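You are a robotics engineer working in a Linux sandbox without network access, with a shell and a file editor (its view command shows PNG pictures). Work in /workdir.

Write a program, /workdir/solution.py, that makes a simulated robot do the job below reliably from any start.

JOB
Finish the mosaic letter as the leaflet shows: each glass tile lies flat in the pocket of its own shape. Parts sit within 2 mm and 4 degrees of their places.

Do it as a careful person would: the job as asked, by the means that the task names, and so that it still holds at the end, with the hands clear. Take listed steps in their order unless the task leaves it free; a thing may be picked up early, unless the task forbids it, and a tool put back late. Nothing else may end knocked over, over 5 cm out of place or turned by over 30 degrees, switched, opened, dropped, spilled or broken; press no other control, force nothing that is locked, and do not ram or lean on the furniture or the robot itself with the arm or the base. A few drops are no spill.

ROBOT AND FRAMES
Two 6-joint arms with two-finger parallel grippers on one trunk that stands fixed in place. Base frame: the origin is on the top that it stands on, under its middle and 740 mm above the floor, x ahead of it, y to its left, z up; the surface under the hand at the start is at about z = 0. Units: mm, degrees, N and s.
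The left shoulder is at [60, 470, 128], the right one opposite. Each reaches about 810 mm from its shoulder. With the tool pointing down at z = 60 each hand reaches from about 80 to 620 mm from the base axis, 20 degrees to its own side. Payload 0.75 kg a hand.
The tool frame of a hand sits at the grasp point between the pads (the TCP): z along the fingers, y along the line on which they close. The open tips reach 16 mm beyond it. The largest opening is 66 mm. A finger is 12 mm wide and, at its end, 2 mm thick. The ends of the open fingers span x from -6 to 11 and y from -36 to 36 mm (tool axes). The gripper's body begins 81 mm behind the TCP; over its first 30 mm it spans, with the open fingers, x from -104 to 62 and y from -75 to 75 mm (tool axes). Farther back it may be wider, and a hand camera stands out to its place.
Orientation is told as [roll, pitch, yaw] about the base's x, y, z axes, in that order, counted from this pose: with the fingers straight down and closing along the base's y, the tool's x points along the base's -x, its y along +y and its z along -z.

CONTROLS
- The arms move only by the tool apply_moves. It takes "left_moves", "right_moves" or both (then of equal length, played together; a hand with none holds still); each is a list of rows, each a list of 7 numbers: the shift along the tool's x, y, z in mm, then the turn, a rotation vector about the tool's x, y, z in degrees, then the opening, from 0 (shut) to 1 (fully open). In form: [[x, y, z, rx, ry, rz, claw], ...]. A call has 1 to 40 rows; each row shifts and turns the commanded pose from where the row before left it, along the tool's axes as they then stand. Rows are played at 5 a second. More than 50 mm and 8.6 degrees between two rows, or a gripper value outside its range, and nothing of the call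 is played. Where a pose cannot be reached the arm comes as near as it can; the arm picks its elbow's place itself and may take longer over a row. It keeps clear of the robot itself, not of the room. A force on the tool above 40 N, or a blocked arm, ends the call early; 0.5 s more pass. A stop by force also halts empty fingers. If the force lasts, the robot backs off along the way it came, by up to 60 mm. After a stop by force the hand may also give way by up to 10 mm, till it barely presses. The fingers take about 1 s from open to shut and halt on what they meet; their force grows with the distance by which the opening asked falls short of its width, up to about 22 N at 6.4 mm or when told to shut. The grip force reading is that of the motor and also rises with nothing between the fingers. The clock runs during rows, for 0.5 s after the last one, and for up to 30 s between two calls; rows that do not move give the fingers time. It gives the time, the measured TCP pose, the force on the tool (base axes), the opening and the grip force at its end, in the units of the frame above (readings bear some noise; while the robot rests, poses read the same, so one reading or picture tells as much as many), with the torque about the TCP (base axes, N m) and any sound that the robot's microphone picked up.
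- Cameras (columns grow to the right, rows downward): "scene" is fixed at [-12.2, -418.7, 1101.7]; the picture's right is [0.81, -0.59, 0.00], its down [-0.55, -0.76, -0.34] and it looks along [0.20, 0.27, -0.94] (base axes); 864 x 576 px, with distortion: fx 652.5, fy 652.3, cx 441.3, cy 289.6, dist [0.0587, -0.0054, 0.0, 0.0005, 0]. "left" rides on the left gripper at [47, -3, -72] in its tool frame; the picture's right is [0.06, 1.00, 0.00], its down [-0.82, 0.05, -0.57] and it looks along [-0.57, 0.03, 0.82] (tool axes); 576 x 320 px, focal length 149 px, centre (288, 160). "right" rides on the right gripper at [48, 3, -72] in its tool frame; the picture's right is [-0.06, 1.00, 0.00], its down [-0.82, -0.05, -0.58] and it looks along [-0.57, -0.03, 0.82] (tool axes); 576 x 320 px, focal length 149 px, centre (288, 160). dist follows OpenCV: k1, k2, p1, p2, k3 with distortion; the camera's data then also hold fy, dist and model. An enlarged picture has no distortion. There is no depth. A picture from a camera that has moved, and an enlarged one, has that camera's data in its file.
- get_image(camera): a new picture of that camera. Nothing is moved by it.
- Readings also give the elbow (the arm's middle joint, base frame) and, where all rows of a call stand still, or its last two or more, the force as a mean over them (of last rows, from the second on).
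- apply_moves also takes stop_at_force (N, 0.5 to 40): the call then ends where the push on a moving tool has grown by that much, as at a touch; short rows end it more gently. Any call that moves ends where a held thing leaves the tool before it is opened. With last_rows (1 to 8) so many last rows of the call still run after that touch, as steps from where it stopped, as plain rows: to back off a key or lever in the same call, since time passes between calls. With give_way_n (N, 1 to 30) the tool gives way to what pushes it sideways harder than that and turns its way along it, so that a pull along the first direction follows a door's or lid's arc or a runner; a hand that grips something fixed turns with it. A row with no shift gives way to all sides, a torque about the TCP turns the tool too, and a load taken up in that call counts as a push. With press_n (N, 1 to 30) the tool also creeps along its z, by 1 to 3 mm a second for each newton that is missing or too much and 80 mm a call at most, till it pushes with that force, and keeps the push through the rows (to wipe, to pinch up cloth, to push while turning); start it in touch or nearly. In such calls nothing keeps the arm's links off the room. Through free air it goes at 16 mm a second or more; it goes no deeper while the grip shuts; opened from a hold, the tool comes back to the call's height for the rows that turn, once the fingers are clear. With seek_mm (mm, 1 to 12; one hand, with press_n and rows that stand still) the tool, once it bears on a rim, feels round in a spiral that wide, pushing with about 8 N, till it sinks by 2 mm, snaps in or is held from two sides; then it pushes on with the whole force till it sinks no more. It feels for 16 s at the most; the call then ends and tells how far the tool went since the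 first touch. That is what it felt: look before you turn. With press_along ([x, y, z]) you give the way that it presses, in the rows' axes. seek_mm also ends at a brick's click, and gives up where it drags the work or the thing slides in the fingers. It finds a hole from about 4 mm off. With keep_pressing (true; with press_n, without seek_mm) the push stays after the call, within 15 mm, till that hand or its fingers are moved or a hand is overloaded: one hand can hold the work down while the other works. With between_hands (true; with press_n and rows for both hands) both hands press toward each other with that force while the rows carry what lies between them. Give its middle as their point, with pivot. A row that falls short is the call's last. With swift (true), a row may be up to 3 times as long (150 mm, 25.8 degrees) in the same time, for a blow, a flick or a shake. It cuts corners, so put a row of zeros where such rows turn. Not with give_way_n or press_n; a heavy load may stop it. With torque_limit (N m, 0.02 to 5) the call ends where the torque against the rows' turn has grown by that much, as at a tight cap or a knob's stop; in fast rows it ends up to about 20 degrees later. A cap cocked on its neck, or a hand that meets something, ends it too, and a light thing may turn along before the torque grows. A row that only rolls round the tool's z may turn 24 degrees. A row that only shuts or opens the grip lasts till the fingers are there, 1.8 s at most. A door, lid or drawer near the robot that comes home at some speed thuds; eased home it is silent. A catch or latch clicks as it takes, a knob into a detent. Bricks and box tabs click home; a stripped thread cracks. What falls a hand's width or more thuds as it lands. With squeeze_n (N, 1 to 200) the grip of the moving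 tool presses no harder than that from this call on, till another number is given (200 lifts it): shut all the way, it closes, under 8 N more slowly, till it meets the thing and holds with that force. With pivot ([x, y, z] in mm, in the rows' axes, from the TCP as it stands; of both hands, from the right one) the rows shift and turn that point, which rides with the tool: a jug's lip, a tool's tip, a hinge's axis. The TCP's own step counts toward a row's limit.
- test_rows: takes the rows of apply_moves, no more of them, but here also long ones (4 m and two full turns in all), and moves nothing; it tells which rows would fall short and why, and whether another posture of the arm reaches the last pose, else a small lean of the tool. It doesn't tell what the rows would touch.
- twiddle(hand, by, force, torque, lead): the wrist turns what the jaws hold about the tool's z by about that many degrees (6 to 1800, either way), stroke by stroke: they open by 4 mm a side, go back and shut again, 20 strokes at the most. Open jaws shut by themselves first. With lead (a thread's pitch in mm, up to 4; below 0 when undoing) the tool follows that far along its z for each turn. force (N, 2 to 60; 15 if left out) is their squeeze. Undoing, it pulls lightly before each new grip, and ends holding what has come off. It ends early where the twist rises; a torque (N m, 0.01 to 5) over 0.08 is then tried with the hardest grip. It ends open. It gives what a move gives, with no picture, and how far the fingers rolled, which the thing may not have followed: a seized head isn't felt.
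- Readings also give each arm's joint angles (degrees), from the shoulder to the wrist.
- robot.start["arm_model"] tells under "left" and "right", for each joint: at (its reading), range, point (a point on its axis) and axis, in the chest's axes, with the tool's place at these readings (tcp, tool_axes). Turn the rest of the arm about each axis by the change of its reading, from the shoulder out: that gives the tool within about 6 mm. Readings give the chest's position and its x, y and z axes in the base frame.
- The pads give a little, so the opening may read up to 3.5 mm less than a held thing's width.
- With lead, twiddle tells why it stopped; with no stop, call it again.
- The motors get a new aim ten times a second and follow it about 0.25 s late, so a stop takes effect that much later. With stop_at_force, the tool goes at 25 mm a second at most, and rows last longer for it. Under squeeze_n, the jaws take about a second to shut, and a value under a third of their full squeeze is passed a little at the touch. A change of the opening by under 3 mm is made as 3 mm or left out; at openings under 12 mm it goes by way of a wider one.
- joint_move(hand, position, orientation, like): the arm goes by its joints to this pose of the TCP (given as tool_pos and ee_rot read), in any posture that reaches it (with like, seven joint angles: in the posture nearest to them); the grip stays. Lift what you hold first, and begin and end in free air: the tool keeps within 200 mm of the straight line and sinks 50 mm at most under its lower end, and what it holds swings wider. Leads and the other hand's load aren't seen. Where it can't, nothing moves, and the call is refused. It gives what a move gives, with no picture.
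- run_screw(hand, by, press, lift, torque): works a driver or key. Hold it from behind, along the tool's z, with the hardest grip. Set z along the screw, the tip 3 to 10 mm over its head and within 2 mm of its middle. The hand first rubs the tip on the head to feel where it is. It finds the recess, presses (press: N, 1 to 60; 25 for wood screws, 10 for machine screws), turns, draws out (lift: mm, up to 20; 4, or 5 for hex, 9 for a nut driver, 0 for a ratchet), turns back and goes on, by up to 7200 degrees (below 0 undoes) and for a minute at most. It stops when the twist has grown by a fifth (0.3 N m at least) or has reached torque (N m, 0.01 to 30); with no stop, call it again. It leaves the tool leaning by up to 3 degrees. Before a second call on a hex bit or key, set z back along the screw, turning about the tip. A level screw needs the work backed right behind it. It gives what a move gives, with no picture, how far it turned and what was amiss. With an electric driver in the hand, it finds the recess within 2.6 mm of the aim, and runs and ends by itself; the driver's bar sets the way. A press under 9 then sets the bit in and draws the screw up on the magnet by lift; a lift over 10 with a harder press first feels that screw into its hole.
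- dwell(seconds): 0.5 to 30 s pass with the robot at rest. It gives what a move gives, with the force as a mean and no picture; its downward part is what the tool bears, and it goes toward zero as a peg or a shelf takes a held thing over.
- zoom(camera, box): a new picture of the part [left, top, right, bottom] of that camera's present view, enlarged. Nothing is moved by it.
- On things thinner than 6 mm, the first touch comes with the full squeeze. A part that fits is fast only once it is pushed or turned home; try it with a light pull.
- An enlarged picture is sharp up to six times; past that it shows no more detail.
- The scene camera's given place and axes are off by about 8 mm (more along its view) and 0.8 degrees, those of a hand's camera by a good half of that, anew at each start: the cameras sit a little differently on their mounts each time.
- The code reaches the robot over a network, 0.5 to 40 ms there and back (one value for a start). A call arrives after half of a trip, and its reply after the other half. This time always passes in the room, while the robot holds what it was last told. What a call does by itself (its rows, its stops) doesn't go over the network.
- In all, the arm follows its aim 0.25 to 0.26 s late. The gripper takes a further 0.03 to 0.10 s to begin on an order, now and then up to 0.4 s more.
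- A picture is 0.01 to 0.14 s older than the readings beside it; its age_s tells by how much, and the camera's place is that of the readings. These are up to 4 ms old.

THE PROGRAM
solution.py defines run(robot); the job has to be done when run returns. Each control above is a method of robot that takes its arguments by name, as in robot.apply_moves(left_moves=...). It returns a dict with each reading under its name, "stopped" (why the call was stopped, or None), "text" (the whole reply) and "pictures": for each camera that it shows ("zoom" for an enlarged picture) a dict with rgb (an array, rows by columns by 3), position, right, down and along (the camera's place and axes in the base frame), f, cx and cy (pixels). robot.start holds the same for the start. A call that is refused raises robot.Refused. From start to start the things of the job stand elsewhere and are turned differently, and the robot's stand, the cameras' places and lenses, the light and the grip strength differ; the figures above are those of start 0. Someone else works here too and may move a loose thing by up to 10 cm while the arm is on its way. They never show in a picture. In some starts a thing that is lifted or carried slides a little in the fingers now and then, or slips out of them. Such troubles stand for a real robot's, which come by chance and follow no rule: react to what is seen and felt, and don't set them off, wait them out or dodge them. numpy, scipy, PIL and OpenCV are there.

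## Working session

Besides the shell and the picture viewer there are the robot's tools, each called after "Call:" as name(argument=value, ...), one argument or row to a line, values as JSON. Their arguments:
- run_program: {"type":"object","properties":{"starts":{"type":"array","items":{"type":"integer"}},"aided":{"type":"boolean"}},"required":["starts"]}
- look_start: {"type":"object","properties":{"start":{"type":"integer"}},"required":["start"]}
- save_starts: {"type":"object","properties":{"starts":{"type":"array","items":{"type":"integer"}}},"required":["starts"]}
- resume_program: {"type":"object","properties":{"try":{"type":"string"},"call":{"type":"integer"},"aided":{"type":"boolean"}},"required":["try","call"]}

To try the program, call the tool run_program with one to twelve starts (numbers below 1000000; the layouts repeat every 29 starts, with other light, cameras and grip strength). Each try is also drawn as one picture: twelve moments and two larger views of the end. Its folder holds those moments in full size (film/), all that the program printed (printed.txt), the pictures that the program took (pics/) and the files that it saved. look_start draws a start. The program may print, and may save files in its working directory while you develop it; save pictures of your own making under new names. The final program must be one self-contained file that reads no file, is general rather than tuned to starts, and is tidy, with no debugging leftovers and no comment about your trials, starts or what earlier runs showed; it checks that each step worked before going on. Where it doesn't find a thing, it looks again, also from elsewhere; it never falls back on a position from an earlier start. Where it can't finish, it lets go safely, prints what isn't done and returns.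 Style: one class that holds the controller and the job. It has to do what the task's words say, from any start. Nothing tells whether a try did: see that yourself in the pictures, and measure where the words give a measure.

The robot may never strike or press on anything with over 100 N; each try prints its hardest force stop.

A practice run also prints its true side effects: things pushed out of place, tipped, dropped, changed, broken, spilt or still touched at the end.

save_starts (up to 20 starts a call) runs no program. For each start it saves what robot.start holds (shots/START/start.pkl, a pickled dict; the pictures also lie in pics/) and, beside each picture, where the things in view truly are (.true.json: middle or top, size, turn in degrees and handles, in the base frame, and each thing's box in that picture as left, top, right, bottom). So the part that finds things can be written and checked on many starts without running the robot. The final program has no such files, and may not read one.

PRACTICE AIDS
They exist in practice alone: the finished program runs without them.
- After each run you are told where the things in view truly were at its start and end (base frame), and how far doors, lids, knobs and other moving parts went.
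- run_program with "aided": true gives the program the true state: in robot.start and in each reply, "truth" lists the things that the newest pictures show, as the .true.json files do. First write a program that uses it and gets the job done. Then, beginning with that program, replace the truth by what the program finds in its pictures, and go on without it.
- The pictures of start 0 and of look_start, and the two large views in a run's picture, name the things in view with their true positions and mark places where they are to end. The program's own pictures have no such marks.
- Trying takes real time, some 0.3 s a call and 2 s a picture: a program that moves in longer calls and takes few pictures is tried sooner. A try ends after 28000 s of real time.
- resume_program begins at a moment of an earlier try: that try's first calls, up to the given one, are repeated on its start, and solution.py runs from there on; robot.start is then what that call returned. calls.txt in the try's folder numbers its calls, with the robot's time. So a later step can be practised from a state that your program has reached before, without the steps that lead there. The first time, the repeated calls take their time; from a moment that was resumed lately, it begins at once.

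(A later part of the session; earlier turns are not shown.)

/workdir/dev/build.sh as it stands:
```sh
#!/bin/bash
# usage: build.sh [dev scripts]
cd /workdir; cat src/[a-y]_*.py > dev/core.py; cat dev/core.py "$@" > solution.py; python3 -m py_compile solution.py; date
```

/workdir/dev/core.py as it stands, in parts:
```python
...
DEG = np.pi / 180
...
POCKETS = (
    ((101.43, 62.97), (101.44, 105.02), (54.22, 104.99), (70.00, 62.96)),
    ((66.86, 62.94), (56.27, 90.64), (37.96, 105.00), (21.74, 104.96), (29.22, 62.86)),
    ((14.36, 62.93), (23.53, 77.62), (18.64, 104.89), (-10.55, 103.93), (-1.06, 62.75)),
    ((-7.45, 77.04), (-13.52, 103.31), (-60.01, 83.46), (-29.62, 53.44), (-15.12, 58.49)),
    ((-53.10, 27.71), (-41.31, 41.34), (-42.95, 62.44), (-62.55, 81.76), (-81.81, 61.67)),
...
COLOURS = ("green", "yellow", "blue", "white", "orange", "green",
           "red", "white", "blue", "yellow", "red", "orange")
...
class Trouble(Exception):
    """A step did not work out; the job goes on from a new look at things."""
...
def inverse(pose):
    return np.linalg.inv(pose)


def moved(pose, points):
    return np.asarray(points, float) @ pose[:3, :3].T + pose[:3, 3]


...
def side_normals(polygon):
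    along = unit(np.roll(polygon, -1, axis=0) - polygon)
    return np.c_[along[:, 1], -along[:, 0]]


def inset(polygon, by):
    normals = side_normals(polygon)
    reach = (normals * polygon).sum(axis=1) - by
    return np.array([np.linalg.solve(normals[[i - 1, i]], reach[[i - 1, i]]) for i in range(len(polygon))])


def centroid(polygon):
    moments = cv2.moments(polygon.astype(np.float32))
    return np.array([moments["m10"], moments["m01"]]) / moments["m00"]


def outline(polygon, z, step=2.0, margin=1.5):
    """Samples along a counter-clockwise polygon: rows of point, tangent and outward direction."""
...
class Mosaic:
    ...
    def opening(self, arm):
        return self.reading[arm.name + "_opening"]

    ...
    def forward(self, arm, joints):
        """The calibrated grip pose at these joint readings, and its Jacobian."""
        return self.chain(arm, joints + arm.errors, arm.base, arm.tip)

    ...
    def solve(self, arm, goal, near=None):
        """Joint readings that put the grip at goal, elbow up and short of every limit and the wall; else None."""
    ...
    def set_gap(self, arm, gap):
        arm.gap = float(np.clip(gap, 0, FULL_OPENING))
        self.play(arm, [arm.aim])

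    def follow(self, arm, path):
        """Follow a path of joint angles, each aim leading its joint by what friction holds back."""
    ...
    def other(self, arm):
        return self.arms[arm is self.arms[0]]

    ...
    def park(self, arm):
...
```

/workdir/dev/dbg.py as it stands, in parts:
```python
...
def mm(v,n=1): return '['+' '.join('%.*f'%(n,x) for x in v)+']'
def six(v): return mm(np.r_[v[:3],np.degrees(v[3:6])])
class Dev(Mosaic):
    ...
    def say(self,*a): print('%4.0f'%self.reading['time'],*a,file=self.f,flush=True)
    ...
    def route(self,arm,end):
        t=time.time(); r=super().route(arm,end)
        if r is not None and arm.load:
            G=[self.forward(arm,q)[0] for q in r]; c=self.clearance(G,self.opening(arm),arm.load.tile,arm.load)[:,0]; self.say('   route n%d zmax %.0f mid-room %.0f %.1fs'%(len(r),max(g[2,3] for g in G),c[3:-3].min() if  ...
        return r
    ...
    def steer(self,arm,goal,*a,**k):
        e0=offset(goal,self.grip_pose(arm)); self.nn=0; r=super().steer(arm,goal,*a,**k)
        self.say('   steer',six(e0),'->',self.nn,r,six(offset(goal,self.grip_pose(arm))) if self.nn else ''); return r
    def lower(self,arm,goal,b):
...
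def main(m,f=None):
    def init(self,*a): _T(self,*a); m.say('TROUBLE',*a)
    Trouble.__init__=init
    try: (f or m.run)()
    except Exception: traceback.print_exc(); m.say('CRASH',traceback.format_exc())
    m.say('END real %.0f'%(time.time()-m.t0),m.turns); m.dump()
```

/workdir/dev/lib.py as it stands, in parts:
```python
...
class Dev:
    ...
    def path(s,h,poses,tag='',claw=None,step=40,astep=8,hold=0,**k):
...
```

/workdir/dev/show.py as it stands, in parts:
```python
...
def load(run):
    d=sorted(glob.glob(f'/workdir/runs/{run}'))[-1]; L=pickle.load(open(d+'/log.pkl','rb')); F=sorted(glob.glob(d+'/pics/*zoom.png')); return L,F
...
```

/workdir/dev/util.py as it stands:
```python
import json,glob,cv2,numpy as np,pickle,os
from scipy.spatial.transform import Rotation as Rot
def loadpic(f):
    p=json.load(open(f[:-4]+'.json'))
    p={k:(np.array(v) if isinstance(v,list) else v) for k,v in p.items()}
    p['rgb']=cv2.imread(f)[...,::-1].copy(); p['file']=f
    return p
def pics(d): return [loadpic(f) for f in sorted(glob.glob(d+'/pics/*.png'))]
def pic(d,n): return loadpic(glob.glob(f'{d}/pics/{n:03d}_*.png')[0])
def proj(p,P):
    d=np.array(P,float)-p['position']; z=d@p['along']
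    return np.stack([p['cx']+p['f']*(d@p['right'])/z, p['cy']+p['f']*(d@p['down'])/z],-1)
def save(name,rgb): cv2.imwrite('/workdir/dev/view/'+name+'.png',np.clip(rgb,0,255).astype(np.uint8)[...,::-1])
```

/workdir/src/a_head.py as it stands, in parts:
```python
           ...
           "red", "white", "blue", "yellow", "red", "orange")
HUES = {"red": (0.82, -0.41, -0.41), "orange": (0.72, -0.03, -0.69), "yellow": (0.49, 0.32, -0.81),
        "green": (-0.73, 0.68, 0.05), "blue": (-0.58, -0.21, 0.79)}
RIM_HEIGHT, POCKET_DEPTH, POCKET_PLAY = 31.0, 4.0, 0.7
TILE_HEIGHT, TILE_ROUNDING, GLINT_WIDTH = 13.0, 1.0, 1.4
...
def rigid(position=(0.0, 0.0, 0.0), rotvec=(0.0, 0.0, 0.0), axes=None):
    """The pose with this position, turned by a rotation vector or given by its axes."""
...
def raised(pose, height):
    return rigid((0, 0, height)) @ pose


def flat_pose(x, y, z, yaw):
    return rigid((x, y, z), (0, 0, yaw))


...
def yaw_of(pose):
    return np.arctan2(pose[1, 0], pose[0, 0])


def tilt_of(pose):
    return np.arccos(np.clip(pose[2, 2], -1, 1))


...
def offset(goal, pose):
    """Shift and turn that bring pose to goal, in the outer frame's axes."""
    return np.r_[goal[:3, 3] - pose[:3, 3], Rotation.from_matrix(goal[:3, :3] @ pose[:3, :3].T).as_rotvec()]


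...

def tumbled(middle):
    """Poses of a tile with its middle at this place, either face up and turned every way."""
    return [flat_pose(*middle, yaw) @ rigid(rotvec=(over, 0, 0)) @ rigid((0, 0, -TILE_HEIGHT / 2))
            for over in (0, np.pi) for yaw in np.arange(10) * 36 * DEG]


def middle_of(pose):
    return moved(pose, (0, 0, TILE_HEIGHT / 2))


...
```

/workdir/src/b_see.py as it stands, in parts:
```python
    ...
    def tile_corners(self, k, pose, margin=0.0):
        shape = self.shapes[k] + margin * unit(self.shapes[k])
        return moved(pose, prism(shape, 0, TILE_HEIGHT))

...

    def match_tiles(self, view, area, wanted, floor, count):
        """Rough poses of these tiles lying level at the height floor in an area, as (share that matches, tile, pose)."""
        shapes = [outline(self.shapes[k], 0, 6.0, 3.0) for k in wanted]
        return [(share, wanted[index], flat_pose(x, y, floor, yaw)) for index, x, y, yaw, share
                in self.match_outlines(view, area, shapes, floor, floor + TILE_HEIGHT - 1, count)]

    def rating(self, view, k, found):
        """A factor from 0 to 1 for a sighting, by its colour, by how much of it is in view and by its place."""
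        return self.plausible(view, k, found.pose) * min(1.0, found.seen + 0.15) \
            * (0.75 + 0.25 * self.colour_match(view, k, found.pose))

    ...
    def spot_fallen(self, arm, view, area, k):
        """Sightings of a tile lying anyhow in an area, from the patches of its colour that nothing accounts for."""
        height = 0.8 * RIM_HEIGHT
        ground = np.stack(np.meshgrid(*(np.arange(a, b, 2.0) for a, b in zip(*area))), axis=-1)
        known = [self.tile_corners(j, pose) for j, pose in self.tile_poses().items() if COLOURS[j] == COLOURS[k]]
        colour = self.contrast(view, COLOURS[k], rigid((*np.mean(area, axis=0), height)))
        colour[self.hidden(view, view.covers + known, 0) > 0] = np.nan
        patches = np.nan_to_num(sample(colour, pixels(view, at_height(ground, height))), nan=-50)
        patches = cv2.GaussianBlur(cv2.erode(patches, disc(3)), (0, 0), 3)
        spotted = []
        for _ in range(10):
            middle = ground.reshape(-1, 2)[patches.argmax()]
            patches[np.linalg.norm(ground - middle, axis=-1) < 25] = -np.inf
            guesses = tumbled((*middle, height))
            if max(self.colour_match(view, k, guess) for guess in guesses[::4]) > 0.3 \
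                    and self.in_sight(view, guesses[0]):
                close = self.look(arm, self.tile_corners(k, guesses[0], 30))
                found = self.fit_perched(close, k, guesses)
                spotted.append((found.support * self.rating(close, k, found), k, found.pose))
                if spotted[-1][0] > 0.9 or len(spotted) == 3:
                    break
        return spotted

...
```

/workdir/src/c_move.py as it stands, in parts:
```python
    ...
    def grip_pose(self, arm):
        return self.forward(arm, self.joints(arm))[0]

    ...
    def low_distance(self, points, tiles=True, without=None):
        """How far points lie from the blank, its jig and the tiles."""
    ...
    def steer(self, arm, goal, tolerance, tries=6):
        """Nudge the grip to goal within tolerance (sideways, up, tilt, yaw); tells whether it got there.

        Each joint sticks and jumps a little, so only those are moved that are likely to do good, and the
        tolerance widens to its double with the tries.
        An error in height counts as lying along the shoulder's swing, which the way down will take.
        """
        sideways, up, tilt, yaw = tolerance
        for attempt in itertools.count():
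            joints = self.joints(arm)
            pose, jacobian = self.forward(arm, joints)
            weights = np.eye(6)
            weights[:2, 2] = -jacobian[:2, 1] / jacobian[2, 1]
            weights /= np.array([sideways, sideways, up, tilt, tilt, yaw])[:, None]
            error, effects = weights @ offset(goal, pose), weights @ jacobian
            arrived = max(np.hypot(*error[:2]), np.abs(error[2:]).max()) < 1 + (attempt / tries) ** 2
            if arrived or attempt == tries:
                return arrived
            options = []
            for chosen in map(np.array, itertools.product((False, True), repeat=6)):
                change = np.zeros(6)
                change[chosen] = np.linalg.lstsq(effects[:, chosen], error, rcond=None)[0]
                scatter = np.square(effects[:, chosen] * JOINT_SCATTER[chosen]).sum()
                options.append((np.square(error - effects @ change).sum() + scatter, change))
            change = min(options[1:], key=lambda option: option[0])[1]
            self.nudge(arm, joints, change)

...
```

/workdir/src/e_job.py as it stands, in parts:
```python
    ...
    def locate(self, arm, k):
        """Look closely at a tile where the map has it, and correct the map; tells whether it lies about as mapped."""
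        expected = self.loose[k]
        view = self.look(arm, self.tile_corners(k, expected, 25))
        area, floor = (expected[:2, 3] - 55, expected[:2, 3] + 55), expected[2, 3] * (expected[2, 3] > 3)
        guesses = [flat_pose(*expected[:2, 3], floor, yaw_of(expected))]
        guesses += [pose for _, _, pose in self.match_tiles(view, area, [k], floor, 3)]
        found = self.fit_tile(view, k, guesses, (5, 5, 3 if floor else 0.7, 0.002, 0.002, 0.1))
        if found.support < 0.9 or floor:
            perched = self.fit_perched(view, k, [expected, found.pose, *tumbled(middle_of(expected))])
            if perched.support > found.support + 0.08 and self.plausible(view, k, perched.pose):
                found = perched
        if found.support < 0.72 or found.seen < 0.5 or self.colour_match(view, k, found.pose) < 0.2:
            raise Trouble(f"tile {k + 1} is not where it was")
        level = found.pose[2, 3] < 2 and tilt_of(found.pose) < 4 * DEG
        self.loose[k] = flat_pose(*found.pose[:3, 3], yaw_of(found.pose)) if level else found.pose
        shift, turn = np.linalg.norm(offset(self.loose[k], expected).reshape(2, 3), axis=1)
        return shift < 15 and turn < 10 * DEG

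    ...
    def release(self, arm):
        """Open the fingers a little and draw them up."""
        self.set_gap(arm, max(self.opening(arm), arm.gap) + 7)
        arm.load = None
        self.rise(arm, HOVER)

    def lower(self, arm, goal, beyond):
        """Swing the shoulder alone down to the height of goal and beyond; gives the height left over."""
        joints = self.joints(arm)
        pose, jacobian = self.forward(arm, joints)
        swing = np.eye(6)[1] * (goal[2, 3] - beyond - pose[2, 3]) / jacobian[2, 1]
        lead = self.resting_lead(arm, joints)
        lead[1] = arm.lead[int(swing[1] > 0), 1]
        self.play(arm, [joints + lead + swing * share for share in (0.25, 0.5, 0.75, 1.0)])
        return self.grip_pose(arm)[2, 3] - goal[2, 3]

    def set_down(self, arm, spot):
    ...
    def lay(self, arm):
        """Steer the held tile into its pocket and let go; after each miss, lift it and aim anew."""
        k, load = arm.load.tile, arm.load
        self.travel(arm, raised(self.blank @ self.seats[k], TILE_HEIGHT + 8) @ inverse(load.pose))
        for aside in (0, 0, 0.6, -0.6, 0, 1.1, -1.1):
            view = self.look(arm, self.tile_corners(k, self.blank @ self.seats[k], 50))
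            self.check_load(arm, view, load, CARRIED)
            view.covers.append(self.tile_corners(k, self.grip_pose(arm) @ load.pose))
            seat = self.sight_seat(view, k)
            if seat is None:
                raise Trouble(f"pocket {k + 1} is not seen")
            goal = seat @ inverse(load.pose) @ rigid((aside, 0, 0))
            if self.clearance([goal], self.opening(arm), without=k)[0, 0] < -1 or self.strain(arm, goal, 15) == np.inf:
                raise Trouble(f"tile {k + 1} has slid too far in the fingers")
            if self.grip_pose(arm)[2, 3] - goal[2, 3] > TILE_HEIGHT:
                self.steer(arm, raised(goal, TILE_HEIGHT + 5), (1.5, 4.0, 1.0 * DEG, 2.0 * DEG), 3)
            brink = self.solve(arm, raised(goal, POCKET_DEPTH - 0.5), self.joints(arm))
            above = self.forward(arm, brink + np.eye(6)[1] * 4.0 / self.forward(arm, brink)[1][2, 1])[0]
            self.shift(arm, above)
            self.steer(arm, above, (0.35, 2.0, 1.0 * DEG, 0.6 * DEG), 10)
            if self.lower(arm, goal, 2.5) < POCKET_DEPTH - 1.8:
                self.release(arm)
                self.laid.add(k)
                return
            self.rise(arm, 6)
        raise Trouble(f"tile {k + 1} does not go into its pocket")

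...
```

View /workdir/dev/view/s.png

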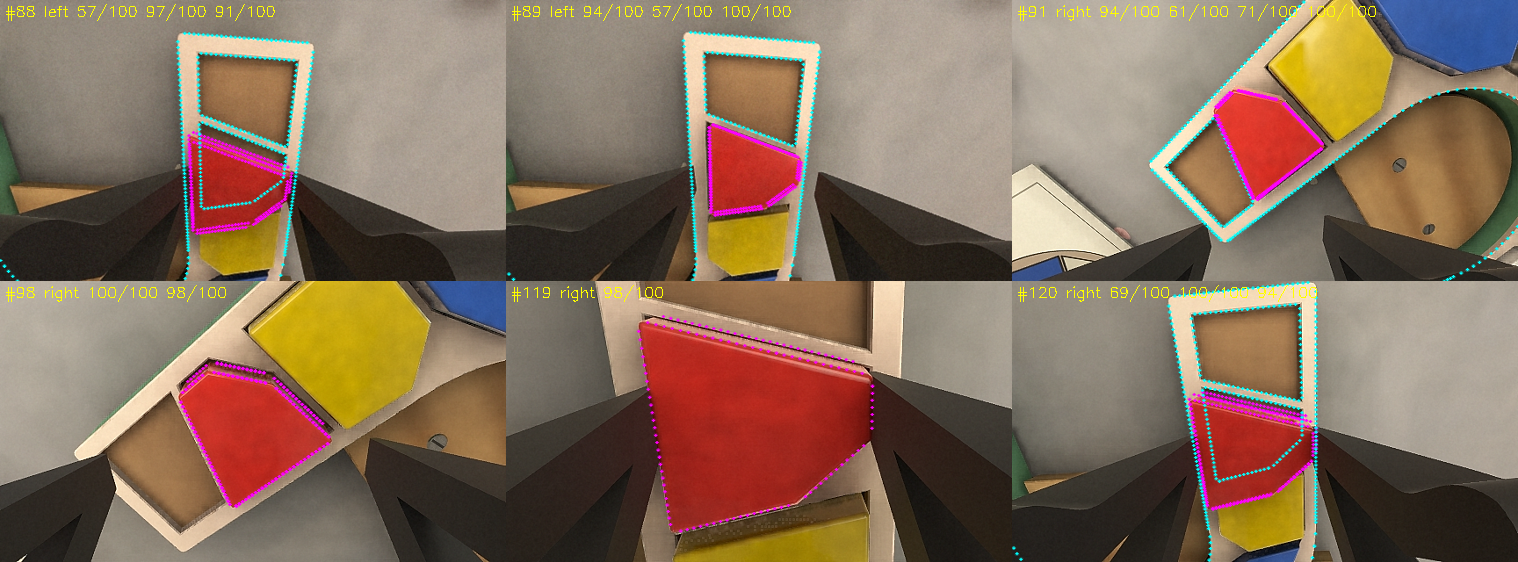

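```bash
cd /workdir && awk '$1>=325 && $1<=500' runs/022_start18/log.txt | grep -v "steer\|route" | cut -c1-170; echo; awk '$1>=155 && $1<=200' runs/022_start24/log.txt | grep -v "steer\|route" | cut -c1-170; echo;  awk '$1>=300 && $1<=345' runs/022_start25/log.txt | grep -v "steer\|route" | cut -c1-170
```

```text
 325    fit #71 red s1.00 n89 z 0.5 tilt 0.0 d [-1.5 -0.4 0.5 0.0 -0.0 -0.5]
 330    fit #72 red s0.92 n65 z -0.6 tilt 0.1 d [-1.1 1.9 -1.1 -0.1 0.0 -0.2]
 330    load [-1.2 0.1 0.9 0.3 0.2 0.3] open 39.4/40.1
 333 TROUBLE the right arm stopped in row 4 (right hand): the held thing left the tool; the commanded pose is now the measured one
 333 RECOVER 6 [344 -126 34]
 335   search [344 -127]
 338   spot #73-73 glimpse 6:0.97(343,-134) 11:0.91(291,-39) 11:0.62(343,-132) 10:0.61(342,-131) 1s
 338   spot #74-74 close 6:1.00(343,-134) 1s
 338 PLAN 6 red [343 -134 0] right lean 12 stage 0 tilt 0 cost 0.5  (1s; real 565)
 343    fit #75 red s1.00 n89 z 0.5 tilt 0.0 d [0.3 0.1 0.5 0.0 -0.0 -0.1]
 347    fit #76 red s0.99 n68 z -0.3 tilt 0.1 d [-0.9 1.6 -0.7 -0.1 -0.1 0.2]
 347    load [0.5 0.2 1.1 -0.1 0.4 -0.0] open 39.0/40.1
 352    fit #77 red s0.99 n68 z 45.0 tilt 0.6 d [0.1 -0.3 -0.1 -0.2 -0.1 0.1]
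 352    load [0.7 0.1 1.1 -0.1 0.6 -0.2] open 39.0/40.1
 352    fit #77 pocket s0.99 n131 z -0.3 tilt 0.1 d [0.5 0.2 -0.3 -0.1 -0.1 0.1]
 362    LOWER [-0.4 0.1 2.7 -0.7 0.1 0.1] F [-1.4, -4.5, 3.3]
 363    fit #78 red s0.94 n65 z 37.5 tilt 1.0 d [0.1 -0.1 0.2 -0.1 -0.0 -0.1]
 363    load [0.8 0.1 0.9 -0.1 0.7 -0.1] open 39.0/40.1
 363    fit #78 pocket s1.00 n131 z -0.3 tilt 0.1 d [0.4 0.3 -0.3 -0.1 -0.0 0.0]
 372    LOWER [-0.2 0.2 3.0 -0.5 0.5 0.0] F [-3.0, -9.6, 2.7]
 373    fit #79 red s0.91 n63 z 34.8 tilt 1.3 d [0.0 -0.1 0.1 -0.1 0.0 -0.1]
 373    load [0.9 0.1 0.7 -0.1 0.9 -0.0] open 39.0/40.1
 373    fit #79 pocket s0.99 n121 z 0.0 tilt 0.2 d [0.5 0.3 0.0 -0.1 -0.1 0.0]
 378    LOWER [-0.4 -0.4 3.7 -0.5 -0.0 0.1] F [-2.5, -11.5, 3.9]
 379    fit #80 red s0.93 n64 z 34.3 tilt 1.0 d [0.1 0.1 0.2 0.1 0.0 -0.1]
 379    load [0.8 -0.0 0.5 -0.1 0.8 0.0] open 39.0/40.1
 379    fit #80 pocket s0.99 n104 z -0.1 tilt 0.1 d [0.6 0.2 -0.1 -0.1 -0.1 0.0]
 390    LOWER [0.0 -0.2 -0.8 -0.7 0.5 0.1] F [-5.3, -19.4, 1.5]
 392    fit #81 pocket s1.00 n118 z -0.2 tilt 0.1 d [0.9 -0.1 -0.2 -0.1 -0.1 0.0]
 392    fit #81 red s0.57 n51 z 26.7 tilt 0.1 d [0.1 0.8 0.0 -0.0 -0.0 0.1]
 392    fit #81 red s0.88 n78 z 25.1 tilt 1.8 d [-0.4 0.2 -1.5 -1.7 0.1 0.4]
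 392    SEATED 6 True s0.88 z -2.1..-1.0 xy 1.2 
 392 PLAN 7 white [24 -99 0] right lean 12 stage 0 tilt 0 cost 0.0  (1s; real 645)
 396    fit #82 white s0.20 n19 z 0.1 tilt 0.0 d [-22.3 11.7 0.1 -0.0 0.0 -170.9]
 396    fit #82 perched white s0.19 n24 z 17.3 tilt 64.5 d [-11.3 6.6 17.3 65.2 -9.3 38.1]
 396 TROUBLE tile 8 is not where it was
 396 RECOVER 7 [25 -97 45]
 402   search [24 -99]
 406   spot #84-86 FALLEN 7:0.42(177,-189,32,t132) 7:0.13(172,-182,8,t11) 7:0.29(158,-203,16,t83) 13s
 406   search [104 -99]
 416   spot #87-87 glimpse 11:0.62(208,31) 1s
 416   spot #89-91 FALLEN 7:0.16(255,-196,19,t75) 7:0.21(203,-175,18,t69) 7:0.25(225,-156,19,t60) 13s
 416   search [-56 -99]
 424   spot #92-92 glimpse 7:0.93(-76,-106) 7:0.67(42,40) 0s
 424   spot #93-94 close 7:0.84(-76,-106) 2s
 424   spot #95-95 FALLEN 7:0.99(-76,-105,-2,t3) 2s
 424 PLAN 7 white [-76 -105 -2] right lean 3 stage 0 tilt 3 cost 0.0 -> [145 -45] (5s; real 716)
 437    fit #96 white s0.76 n109 z -0.6 tilt 0.0 d [1.1 -1.5 -0.6 -0.0 -0.0 -0.4]
 437    fit #96 perched white s0.86 n119 z 10.8 tilt 177.9 d [0.5 -2.5 12.7 -151.6 -96.5 -6.4]
 437 PLAN 7 white [-77 -107 11] right lean 47 stage 1 tilt 178 cost 0.0 -> [145 -75] (5s; real 734)
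 451    fit #97 white s0.69 n75 z 9.9 tilt 0.0 d [-10.7 -23.9 -1.0 -0.0 -0.0 -65.4]
 451    fit #97 perched white s0.70 n102 z -0.6 tilt 2.3 d [2.4 -2.3 11.4 -148.1 -96.3 -2.4]
 451 TROUBLE tile 8 is not where it was
 451 RECOVER 7 [-76 -110 33]
 457   search [-77 -107]
 457   search [3 -107]
 461   spot #99-101 FALLEN 7:0.74(-77,-106,-2,t7) 7:0.48(158,-170,28,t68) 7:0.16(164,-202,10,t21) 10s
 461   search [-157 -107]
 461   search [-77 -27]
 469   spot #102-102 glimpse 7:0.88(-75,-105) 0s
 469   spot #103-103 close 7:0.84(-75,-105) 1s
 469   spot #104-104 FALLEN 7:0.98(-75,-105,11,t177) 2s
 469 PLAN 7 white [-75 -105 11] right lean 48 stage 1 tilt 177 cost 0.0 -> [130 -75] (10s; real 790)
 483    fit #105 white s0.88 n116 z -2.4 tilt 0.0 d [-1.7 -1.4 -13.0 -0.0 -0.0 -65.3]
 483    fit #105 perched white s0.97 n123 z -2.0 tilt 2.1 d [-1.3 1.9 12.6 150.8 96.1 -2.6]
 483 PLAN 7 white [-77 -107 -2] right lean 12 stage 0 tilt 0 cost 0.0  (3s; real 805)
 493    fit #106 white s0.83 n100 z -1.1 tilt 0.0 d [-0.1 1.8 -1.1 -0.0 -0.0 -0.4]
 493    fit #106 perched white s0.85 n118 z -2.9 tilt 2.8 d [-0.9 3.0 -0.9 2.8 -0.3 -0.8]
 499    fit #107 white s0.84 n90 z -1.2 tilt 0.1 d [-0.1 1.3 -0.1 0.0 -0.1 0.5]
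 499    fit #107 white s0.70 n58 z -4.1 tilt 2.7 d [2.7 -3.9 -3.0 -2.2 -1.7 0.9]
 499    load [-0.3 0.4 -0.4 -0.0 0.2 -0.6] open 36.3/37.3

 157    LOWER [0.1 0.3 -0.7 0.7 0.3 -0.1] F [-4.0, 7.3, 5.0]
 159    fit #48 pocket s0.93 n136 z 0.2 tilt 0.0 d [-0.1 0.3 0.2 0.0 0.0 0.0]
 159    fit #48 yellow s0.88 n83 z 27.1 tilt 0.0 d [-0.6 0.2 -0.0 -0.0 -0.0 0.5]
 159    fit #48 yellow s0.93 n87 z 26.6 tilt 0.9 d [0.4 -0.1 -0.6 -0.7 -0.7 -0.4]
 159    SEATED 1 True s0.93 z -1.1..-0.1 xy 0.3 
 159 PLAN 2 blue [290 -240 0] right lean 12 stage 0 tilt 0 cost 0.0  (1s; real 297)
 167    fit #49 blue s0.97 n39 z 0.0 tilt 0.0 d [48.4 -21.7 0.0 0.0 0.0 2.2]
 167 TROUBLE tile 3 is not where it was
 167 RECOVER 2 [292 -241 34]
 172   search [290 -240]
 174   spot #50-50 glimpse 2:0.80(342,-250) 4:0.67(269,-326) 2s
 174   spot #51-51 close 2:1.00(342,-250) 1s
 174 PLAN 2 blue [342 -250 0] right lean 12 stage 0 tilt 0 cost 0.0  (1s; real 316)
 177    fit #52 blue s1.00 n82 z 0.5 tilt 0.0 d [-0.3 0.4 0.5 0.0 -0.0 -0.2]
 181    fit #53 blue s0.78 n46 z -0.8 tilt 0.0 d [1.2 0.3 -1.3 0.0 0.0 0.1]
 181    fit #53 blue s0.81 n66 z -2.2 tilt 2.7 d [2.2 0.7 -2.6 0.1 -2.7 -0.2]
 181    load [-0.8 0.1 0.6 -0.0 0.1 0.1] open 39.2/40.3
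 186    fit #54 blue s1.00 n67 z 41.4 tilt 0.3 d [0.2 -0.0 -0.1 -0.0 -0.1 0.2]
 186    load [-1.0 0.1 0.8 0.0 -0.1 -0.1] open 39.2/40.3
 186    fit #54 pocket s0.95 n157 z -0.1 tilt 0.1 d [-0.7 0.9 -0.1 0.1 -0.0 0.0]
 193    LOWER [0.5 -0.3 -1.1 -0.0 -0.1 0.0] F [-3.6, -14.5, 3.6]
 196    fit #55 pocket s0.98 n172 z -0.0 tilt 0.2 d [-0.8 0.8 -0.0 -0.1 0.1 -0.1]
 196    fit #55 blue s0.94 n77 z 26.8 tilt 0.2 d [-0.4 -0.8 -0.0 0.0 -0.0 -0.2]
 196    fit #55 blue s1.00 n82 z 26.6 tilt 1.1 d [0.3 0.1 -0.1 0.5 -1.1 -0.4]
 196    SEATED 2 True s1.00 z -0.5..0.2 xy 0.9 
 196 PLAN 3 white [410 323 0] left lean 0 stage 0 tilt 0 cost 0.2  (1s; real 351)

 305    LOWER [-0.7 -0.1 0.4 -0.4 0.1 0.0] F [-3.2, -6.2, 7.0]
 307    fit #75 pocket s1.00 n130 z 0.1 tilt 0.1 d [0.9 0.8 0.1 -0.1 0.1 0.0]
 307    fit #75 green s0.59 n51 z 27.2 tilt 0.1 d [-0.2 -0.7 -0.0 -0.0 -0.0 0.1]
 307    fit #75 green s1.00 n86 z 25.5 tilt 0.2 d [-0.0 0.5 -1.7 0.2 -0.3 -0.1]
 307    SEATED 5 True s1.00 z -1.8..-1.5 xy 0.3 
 307 PLAN 6 red [406 -599 0] right lean 0 stage 0 tilt 0 cost 0.5  (1s; real 507)
 312    fit #76 red s1.00 n119 z -0.8 tilt 0.0 d [-2.9 2.1 -0.8 -0.0 0.0 2.0]
 317    fit #77 red s1.00 n99 z -0.2 tilt 0.1 d [-0.5 -0.5 0.6 -0.1 0.1 -0.3]
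 317    load [-0.1 -0.1 -0.8 0.1 0.3 0.4] open 39.2/40.1
 319 TROUBLE the right arm stopped in row 4 (right hand): the held thing left the tool; the commanded pose is now the measured one
 319 RECOVER 6 [411 -600 37]
 321   search [411 -601]
 322   spot #78-78 glimpse 6:0.76(415,-608) 1s
 322   spot #79-79 close 6:1.00(415,-608) 1s
 322 PLAN 6 red [415 -608 0] right lean 0 stage 0 tilt 0 cost 0.5  (1s; real 529)
 325    fit #80 red s1.00 n119 z -0.6 tilt 0.0 d [0.5 -0.6 -0.6 -0.0 0.0 0.3]
 333    fit #81 red s1.00 n99 z -0.1 tilt 0.1 d [1.2 -0.0 0.5 -0.1 0.1 0.9]
 333    load [0.0 -0.2 -1.8 0.1 -0.3 -0.7] open 39.2/40.1
 339    fit #82 red s1.00 n95 z 47.6 tilt 0.4 d [0.1 -0.2 -0.0 -0.2 -0.0 -0.2]
 339    load [-0.2 -0.2 -1.8 0.1 -0.5 -0.5] open 39.2/40.1
 339    fit #82 pocket s0.87 n93 z -1.3 tilt 0.1 d [-0.1 0.2 -1.3 0.0 0.1 0.0]
```

```bash
cd /workdir/dev && python3 show.py 3 022_start18 96 105r 106 107 022_start24 49 53; cat > sym.py <<'E'
from util import *; from core import *
from scipy.optimize import minimize
P=[np.array(p,float) for p in POCKETS]; S=[inset(p,.7)-centroid(p) for p in P]
def dist(a,b):
    pa=outline(a,0,1.,0)[:,0,:2]; n=side_normals(b); return np.abs((pa@n.T-(n*b).sum(1)).max(1))
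def best(a,b):
    r=[]
    for y in np.arange(24)*15*DEG:
        def f(v,p=2):
            c,s=np.cos(v[2]),np.sin(v[2]); q=a@np.array([[c,s],[-s,c]])+v[:2]; d=np.r_[dist(q,b),dist(b,q)]
            return (d**2).mean() if p==2 else (d.max(),(d<.5).mean())
        o=minimize(f,[0,0,y],method='Nelder-Mead',options=dict(maxfev=150,initial_simplex=np.array([0,0,y])+np.vstack([np.zeros(3),np.diag([1,1,.1])]))); r.append((o.fun,f(o.x,0)))
    return np.round(min(r)[1],2)
for k in range(12):
    m=(S[k]*(1,-1))[::-1]; j=[j for j in range(12) if j!=k and COLOURS[j]==COLOURS[k]][0]
    print(k,COLOURS[k],'self-mirror',best(m,S[k]),'twin',j,best(S[k],S[j]),'twin mirror',best(m,S[j]))
E
python3 sym.py
```

```text
0 green self-mirror [5.66 0.25] twin 5 [8.61 0.08] twin mirror [11.78  0.08]
1 yellow self-mirror [4.47 0.2 ] twin 9 [8.04 0.29] twin mirror [6.21 0.11]
2 blue self-mirror [3.85 0.2 ] twin 8 [15.81  0.03] twin mirror [14.42  0.06]
3 white self-mirror [3.42 0.48] twin 7 [5.58 0.14] twin mirror [5.41 0.12]
4 orange self-mirror [5.47 0.12] twin 11 [4.36 0.24] twin mirror [5.68 0.19]
5 green self-mirror [4.46 0.28] twin 0 [8.61 0.08] twin mirror [11.78  0.08]
6 red self-mirror [4.11 0.22] twin 10 [4.81 0.15] twin mirror [2.95 0.19]
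7 white self-mirror [0.16 1.  ] twin 3 [5.58 0.14] twin mirror [5.41 0.12]
8 blue self-mirror [5.55 0.1 ] twin 2 [15.81  0.03] twin mirror [14.42  0.06]
9 yellow self-mirror [4.28 0.23] twin 1 [8.04 0.29] twin mirror [6.21 0.11]
10 red self-mirror [3.82 0.34] twin 6 [4.81 0.15] twin mirror [2.95 0.19]
11 orange self-mirror [3.91 0.26] twin 4 [4.36 0.24] twin mirror [5.68 0.19]
```

View /workdir/dev/view/s.png

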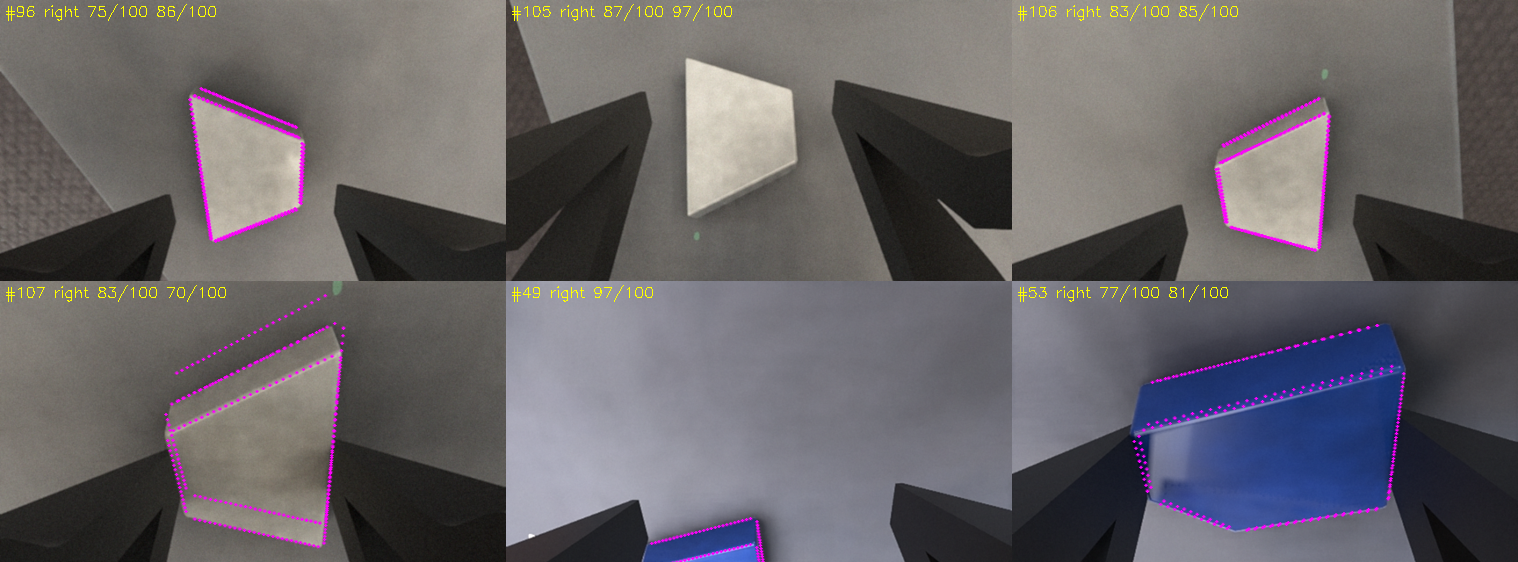

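```bash
cd /workdir && cp -r src dev/src_v3 && python3 - <<'E'
import re
def sub(f,a,b):
    s=open(f).read(); assert s.count(a)==1,(f,a,s.count(a)); open(f,'w').write(s.replace(a,b))
sub('src/a_head.py','''HUES = {''','''# Tiles that are their own mirror image, so that either face may be up.
REVERSIBLE = (7,)
HUES = {''')
sub('src/a_head.py','''def tumbled(middle):
    """Poses of a tile with its middle at this place, either face up and turned every way."""
    return [flat_pose(*middle, yaw) @ rigid(rotvec=(over, 0, 0)) @ rigid((0, 0, -TILE_HEIGHT / 2))
            for over in (0, np.pi) for yaw in np.arange(10) * 36 * DEG]''','''def tumbled(k, middle):
    """Poses of a tile with its middle at this place, either face up and turned every way."""
    return [flat_pose(*middle, yaw) @ rigid(rotvec=(over, 0, 0)) @ rigid((0, 0, -TILE_HEIGHT / 2))
            for over in ((0,) if k in REVERSIBLE else (0, np.pi)) for yaw in np.arange(10) * 36 * DEG]''')
sub('src/b_see.py','guesses = tumbled((*middle, height))','guesses = tumbled(k, (*middle, height))')
sub('src/b_see.py','''spotted.append((found.support * self.rating(close, k, found), k, found.pose))''','''spotted.append((found.support * self.rating(close, k, found), k, self.settled(k, found.pose)))''')
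sub('src/b_see.py','''    def match_tiles(self''','''    def settled(self, k, pose):
        """A tile's pose as seen, made level if it nearly is, and lifted if it lies deeper than a pocket."""
        if tilt_of(pose) < 4 * DEG:
            pose = flat_pose(*pose[:3, 3], yaw_of(pose))
        depth = -self.low_distance(self.tile_corners(k, pose), tiles=False).min()
        return raised(pose, max(depth - POCKET_DEPTH, 0))

    def match_tiles(self''')
sub('src/e_job.py','*tumbled(middle_of(expected))','*tumbled(k, middle_of(expected))')
sub('src/e_job.py','''        level = found.pose[2, 3] < 2 and tilt_of(found.pose) < 4 * DEG
        self.loose[k] = flat_pose(*found.pose[:3, 3], yaw_of(found.pose)) if level else found.pose
''','''        self.loose[k] = self.settled(k, found.pose)
''')
sub('src/c_move.py','''        """Nudge the grip to goal within tolerance (sideways, up, tilt, yaw); tells whether it got there.
''','''        """Nudge the grip to goal within tolerance (sideways, up, tilt, yaw); gives the miss, in tolerances.
''')
sub('src/c_move.py','''            arrived = max(np.hypot(*error[:2]), np.abs(error[2:]).max()) < 1 + (attempt / tries) ** 2
            if arrived or attempt == tries:
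                return arrived
''','''            miss = max(np.hypot(*error[:2]), np.abs(error[2:]).max())
            if miss < 1 + (attempt / tries) ** 2 or attempt == tries:
                return miss
''')
sub('src/e_job.py','''        if not self.steer(arm, goal, (1.0, 1.0, 0.6 * DEG, 1.5 * DEG), 9) \\
                and np.linalg.norm(offset(goal, self.grip_pose(arm))[:3]) > 3.5:
''','''        if self.steer(arm, goal, (1.0, 1.0, 0.6 * DEG, 1.5 * DEG), 9) > 3.5:
''')
sub('src/e_job.py','''to the height of goal and beyond; gives the height left over."""''','''to the height of goal and beyond; gives the shift left over."""''')
sub('src/e_job.py','''        return self.grip_pose(arm)[2, 3] - goal[2, 3]
''','''        return self.grip_pose(arm)[:3, 3] - goal[:3, 3]
''')
sub('src/e_job.py','''            self.steer(arm, above, (0.35, 2.0, 1.0 * DEG, 0.6 * DEG), 10)
            if self.lower(arm, goal, 2.5) < POCKET_DEPTH - 1.8:
                self.release(arm)
                self.laid.add(k)
                return
''','''            if self.steer(arm, above, (0.35, 2.0, 1.0 * DEG, 0.6 * DEG), 10) < 4:
                x, y, z = self.lower(arm, goal, 2.5)
                if z < POCKET_DEPTH - 1.8 and np.hypot(x, y) < 2.2:
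                    self.release(arm)
                    self.laid.add(k)
                    return
''')
sub('dev/dbg.py',"self.nn,r,six(offset(goal","self.nn,r<2,'%.1f'%r,six(offset(goal")
E
grep -h LOWER runs/022*/log.txt runs/019*/log.txt | python3 -c "
import sys,numpy as np
v=np.array([[float(x) for x in l.split('[')[1].split(']')[0].split()] for l in sys.stdin]); ok=v[:,2]<2.2
print(np.sort(np.hypot(v[ok,0],v[ok,1]))[-12:].round(1))"; cat dev/s4.py dev/s5.py | head -60
```

```text
[1.1 1.1 1.1 1.2 1.2 1.2 1.4 1.4 1.6 1.7 1.7 3.6]
def run(robot):
    m=Dev(robot)
    def f():
        m.prepare(); m.survey(); m.search(np.array([160.,-350])); k=0; arm=m.arms[1]; pose=m.loose[0]; m.say(pose[:3,3],arm.limits/DEG)
        tr=robot.test_rows; last=[]
        class R:
            Refused=robot.Refused
            def __getattr__(s,n): return getattr(robot,n)
            def test_rows(s,**k): r=tr(**k); last.append((len(list(k.values())[0]),r['text'])); return r
        m.robot=R()
        for g in m.grasps(k):
            grip=pose@g.pose; q=m.solve(arm,grip)
            if q is None: continue
            c=m.table_cost(arm,k,pose,g); last.clear(); ok=m.allowed(arm,grip) if c<np.inf else None
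            m.say('z',mm(grip[:3,2],2),'x',mm(grip[:3,0],2),'q',mm(q/DEG,0),'c %.1f'%c,mm(m.clearance([grip],g.width+7,without=k),0),ok,last[:1])
    main(m,f)
import re
def run(robot):
    m=Dev(robot)
    def f():
        arm=m.arms[1]
        for a in m.arms: m.jump(a,m.solve(a,m.park_pose(a,0)))
        S=m.shoulder(arm); out=[]
        for b in (0,50,95):
          for z in (7,33,80,150):
            line=[]
            for lean,side,turn in [(0,0,0),(0,0,90),(0,0,165),(15,0,0),(30,0,0),(30,0,165),(0,30,0),(0,30,165),(-15,0,0)]:
                rs=np.arange(270,60,-6.); Q=[]; q=None
                for r in rs:
                    g=flat_pose(*(S[:2]+r*np.array([np.cos(b*DEG),np.sin(b*DEG)])),z,b*DEG)@rigid(rotvec=(side*DEG,lean*DEG,0))@hand_pose(0,0,0,turn*DEG)
                    q=m.solve(arm,g,q)
                    if q is None: break
                    Q.append(q)
                if not Q: line.append('  -'); continue
                aims=[arm.aim,(arm.aim+Q[0])/2,*Q]
                rows=[row(m.chain(arm,a)[0],m.chain(arm,c)[0],1.0) for a,c in itertools.pairwise(aims)]
                t=robot.test_rows(right_moves=rows)['text']; x=re.search(r'row (\d+)',t)
                i=int(x[1])-2 if 'short' in t else None
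                line.append('%3d/%3d%s'%(rs[i],Q[i][2]/DEG,'' if 'body' in t else '*') if i is not None else 'ok%d'%rs[len(Q)-1]); out.append((b,z,lean,side,turn,i,Q,t))
            m.say(b,z,*line)
        pickle.dump(out,open('self.pkl','wb'))
    main(m,f)
```

```bash
cd /workdir && cat > dev/s6.py <<'E'
class Drop(Dev):
    done=set()
    def lay(self,arm):
        k=arm.load.tile
        if k in self.done: return super().lay(arm)
        self.done.add(k); R=self.R
        goal=raised(self.blank@self.seats[k],TILE_HEIGHT+8)@inverse(arm.load.pose)
        self.park(self.other(arm)); path=self.route(arm,self.solve(arm,goal))
        P=np.array([self.forward(arm,q)[0][:3,3] for q in path]); near=np.flatnonzero(np.linalg.norm(P[:,:2]-self.blank[:2,3],axis=1)<150)
        i=R.choice(near) if R.random()<.75 else R.integers(len(path))
        self.follow(arm,path[:i+1]); self.say('DROPTEST',k,mm(self.grip_pose(arm)[:3,3],0),'blank frame',mm(moved(inverse(self.blank),self.grip_pose(arm)[:3,3]),0))
        self.set_gap(arm,self.opening(arm)+6); self.set_gap(arm,0)
        raise Trouble('dropped on purpose')
def run(robot):
    m=Drop(robot); m.R=np.random.default_rng(int(robot.start['left_tool_pos'][0]*10)); main(m)
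E
bash dev/build.sh dev/dbg.py dev/s6.py
```

```text
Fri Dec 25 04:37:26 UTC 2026
```

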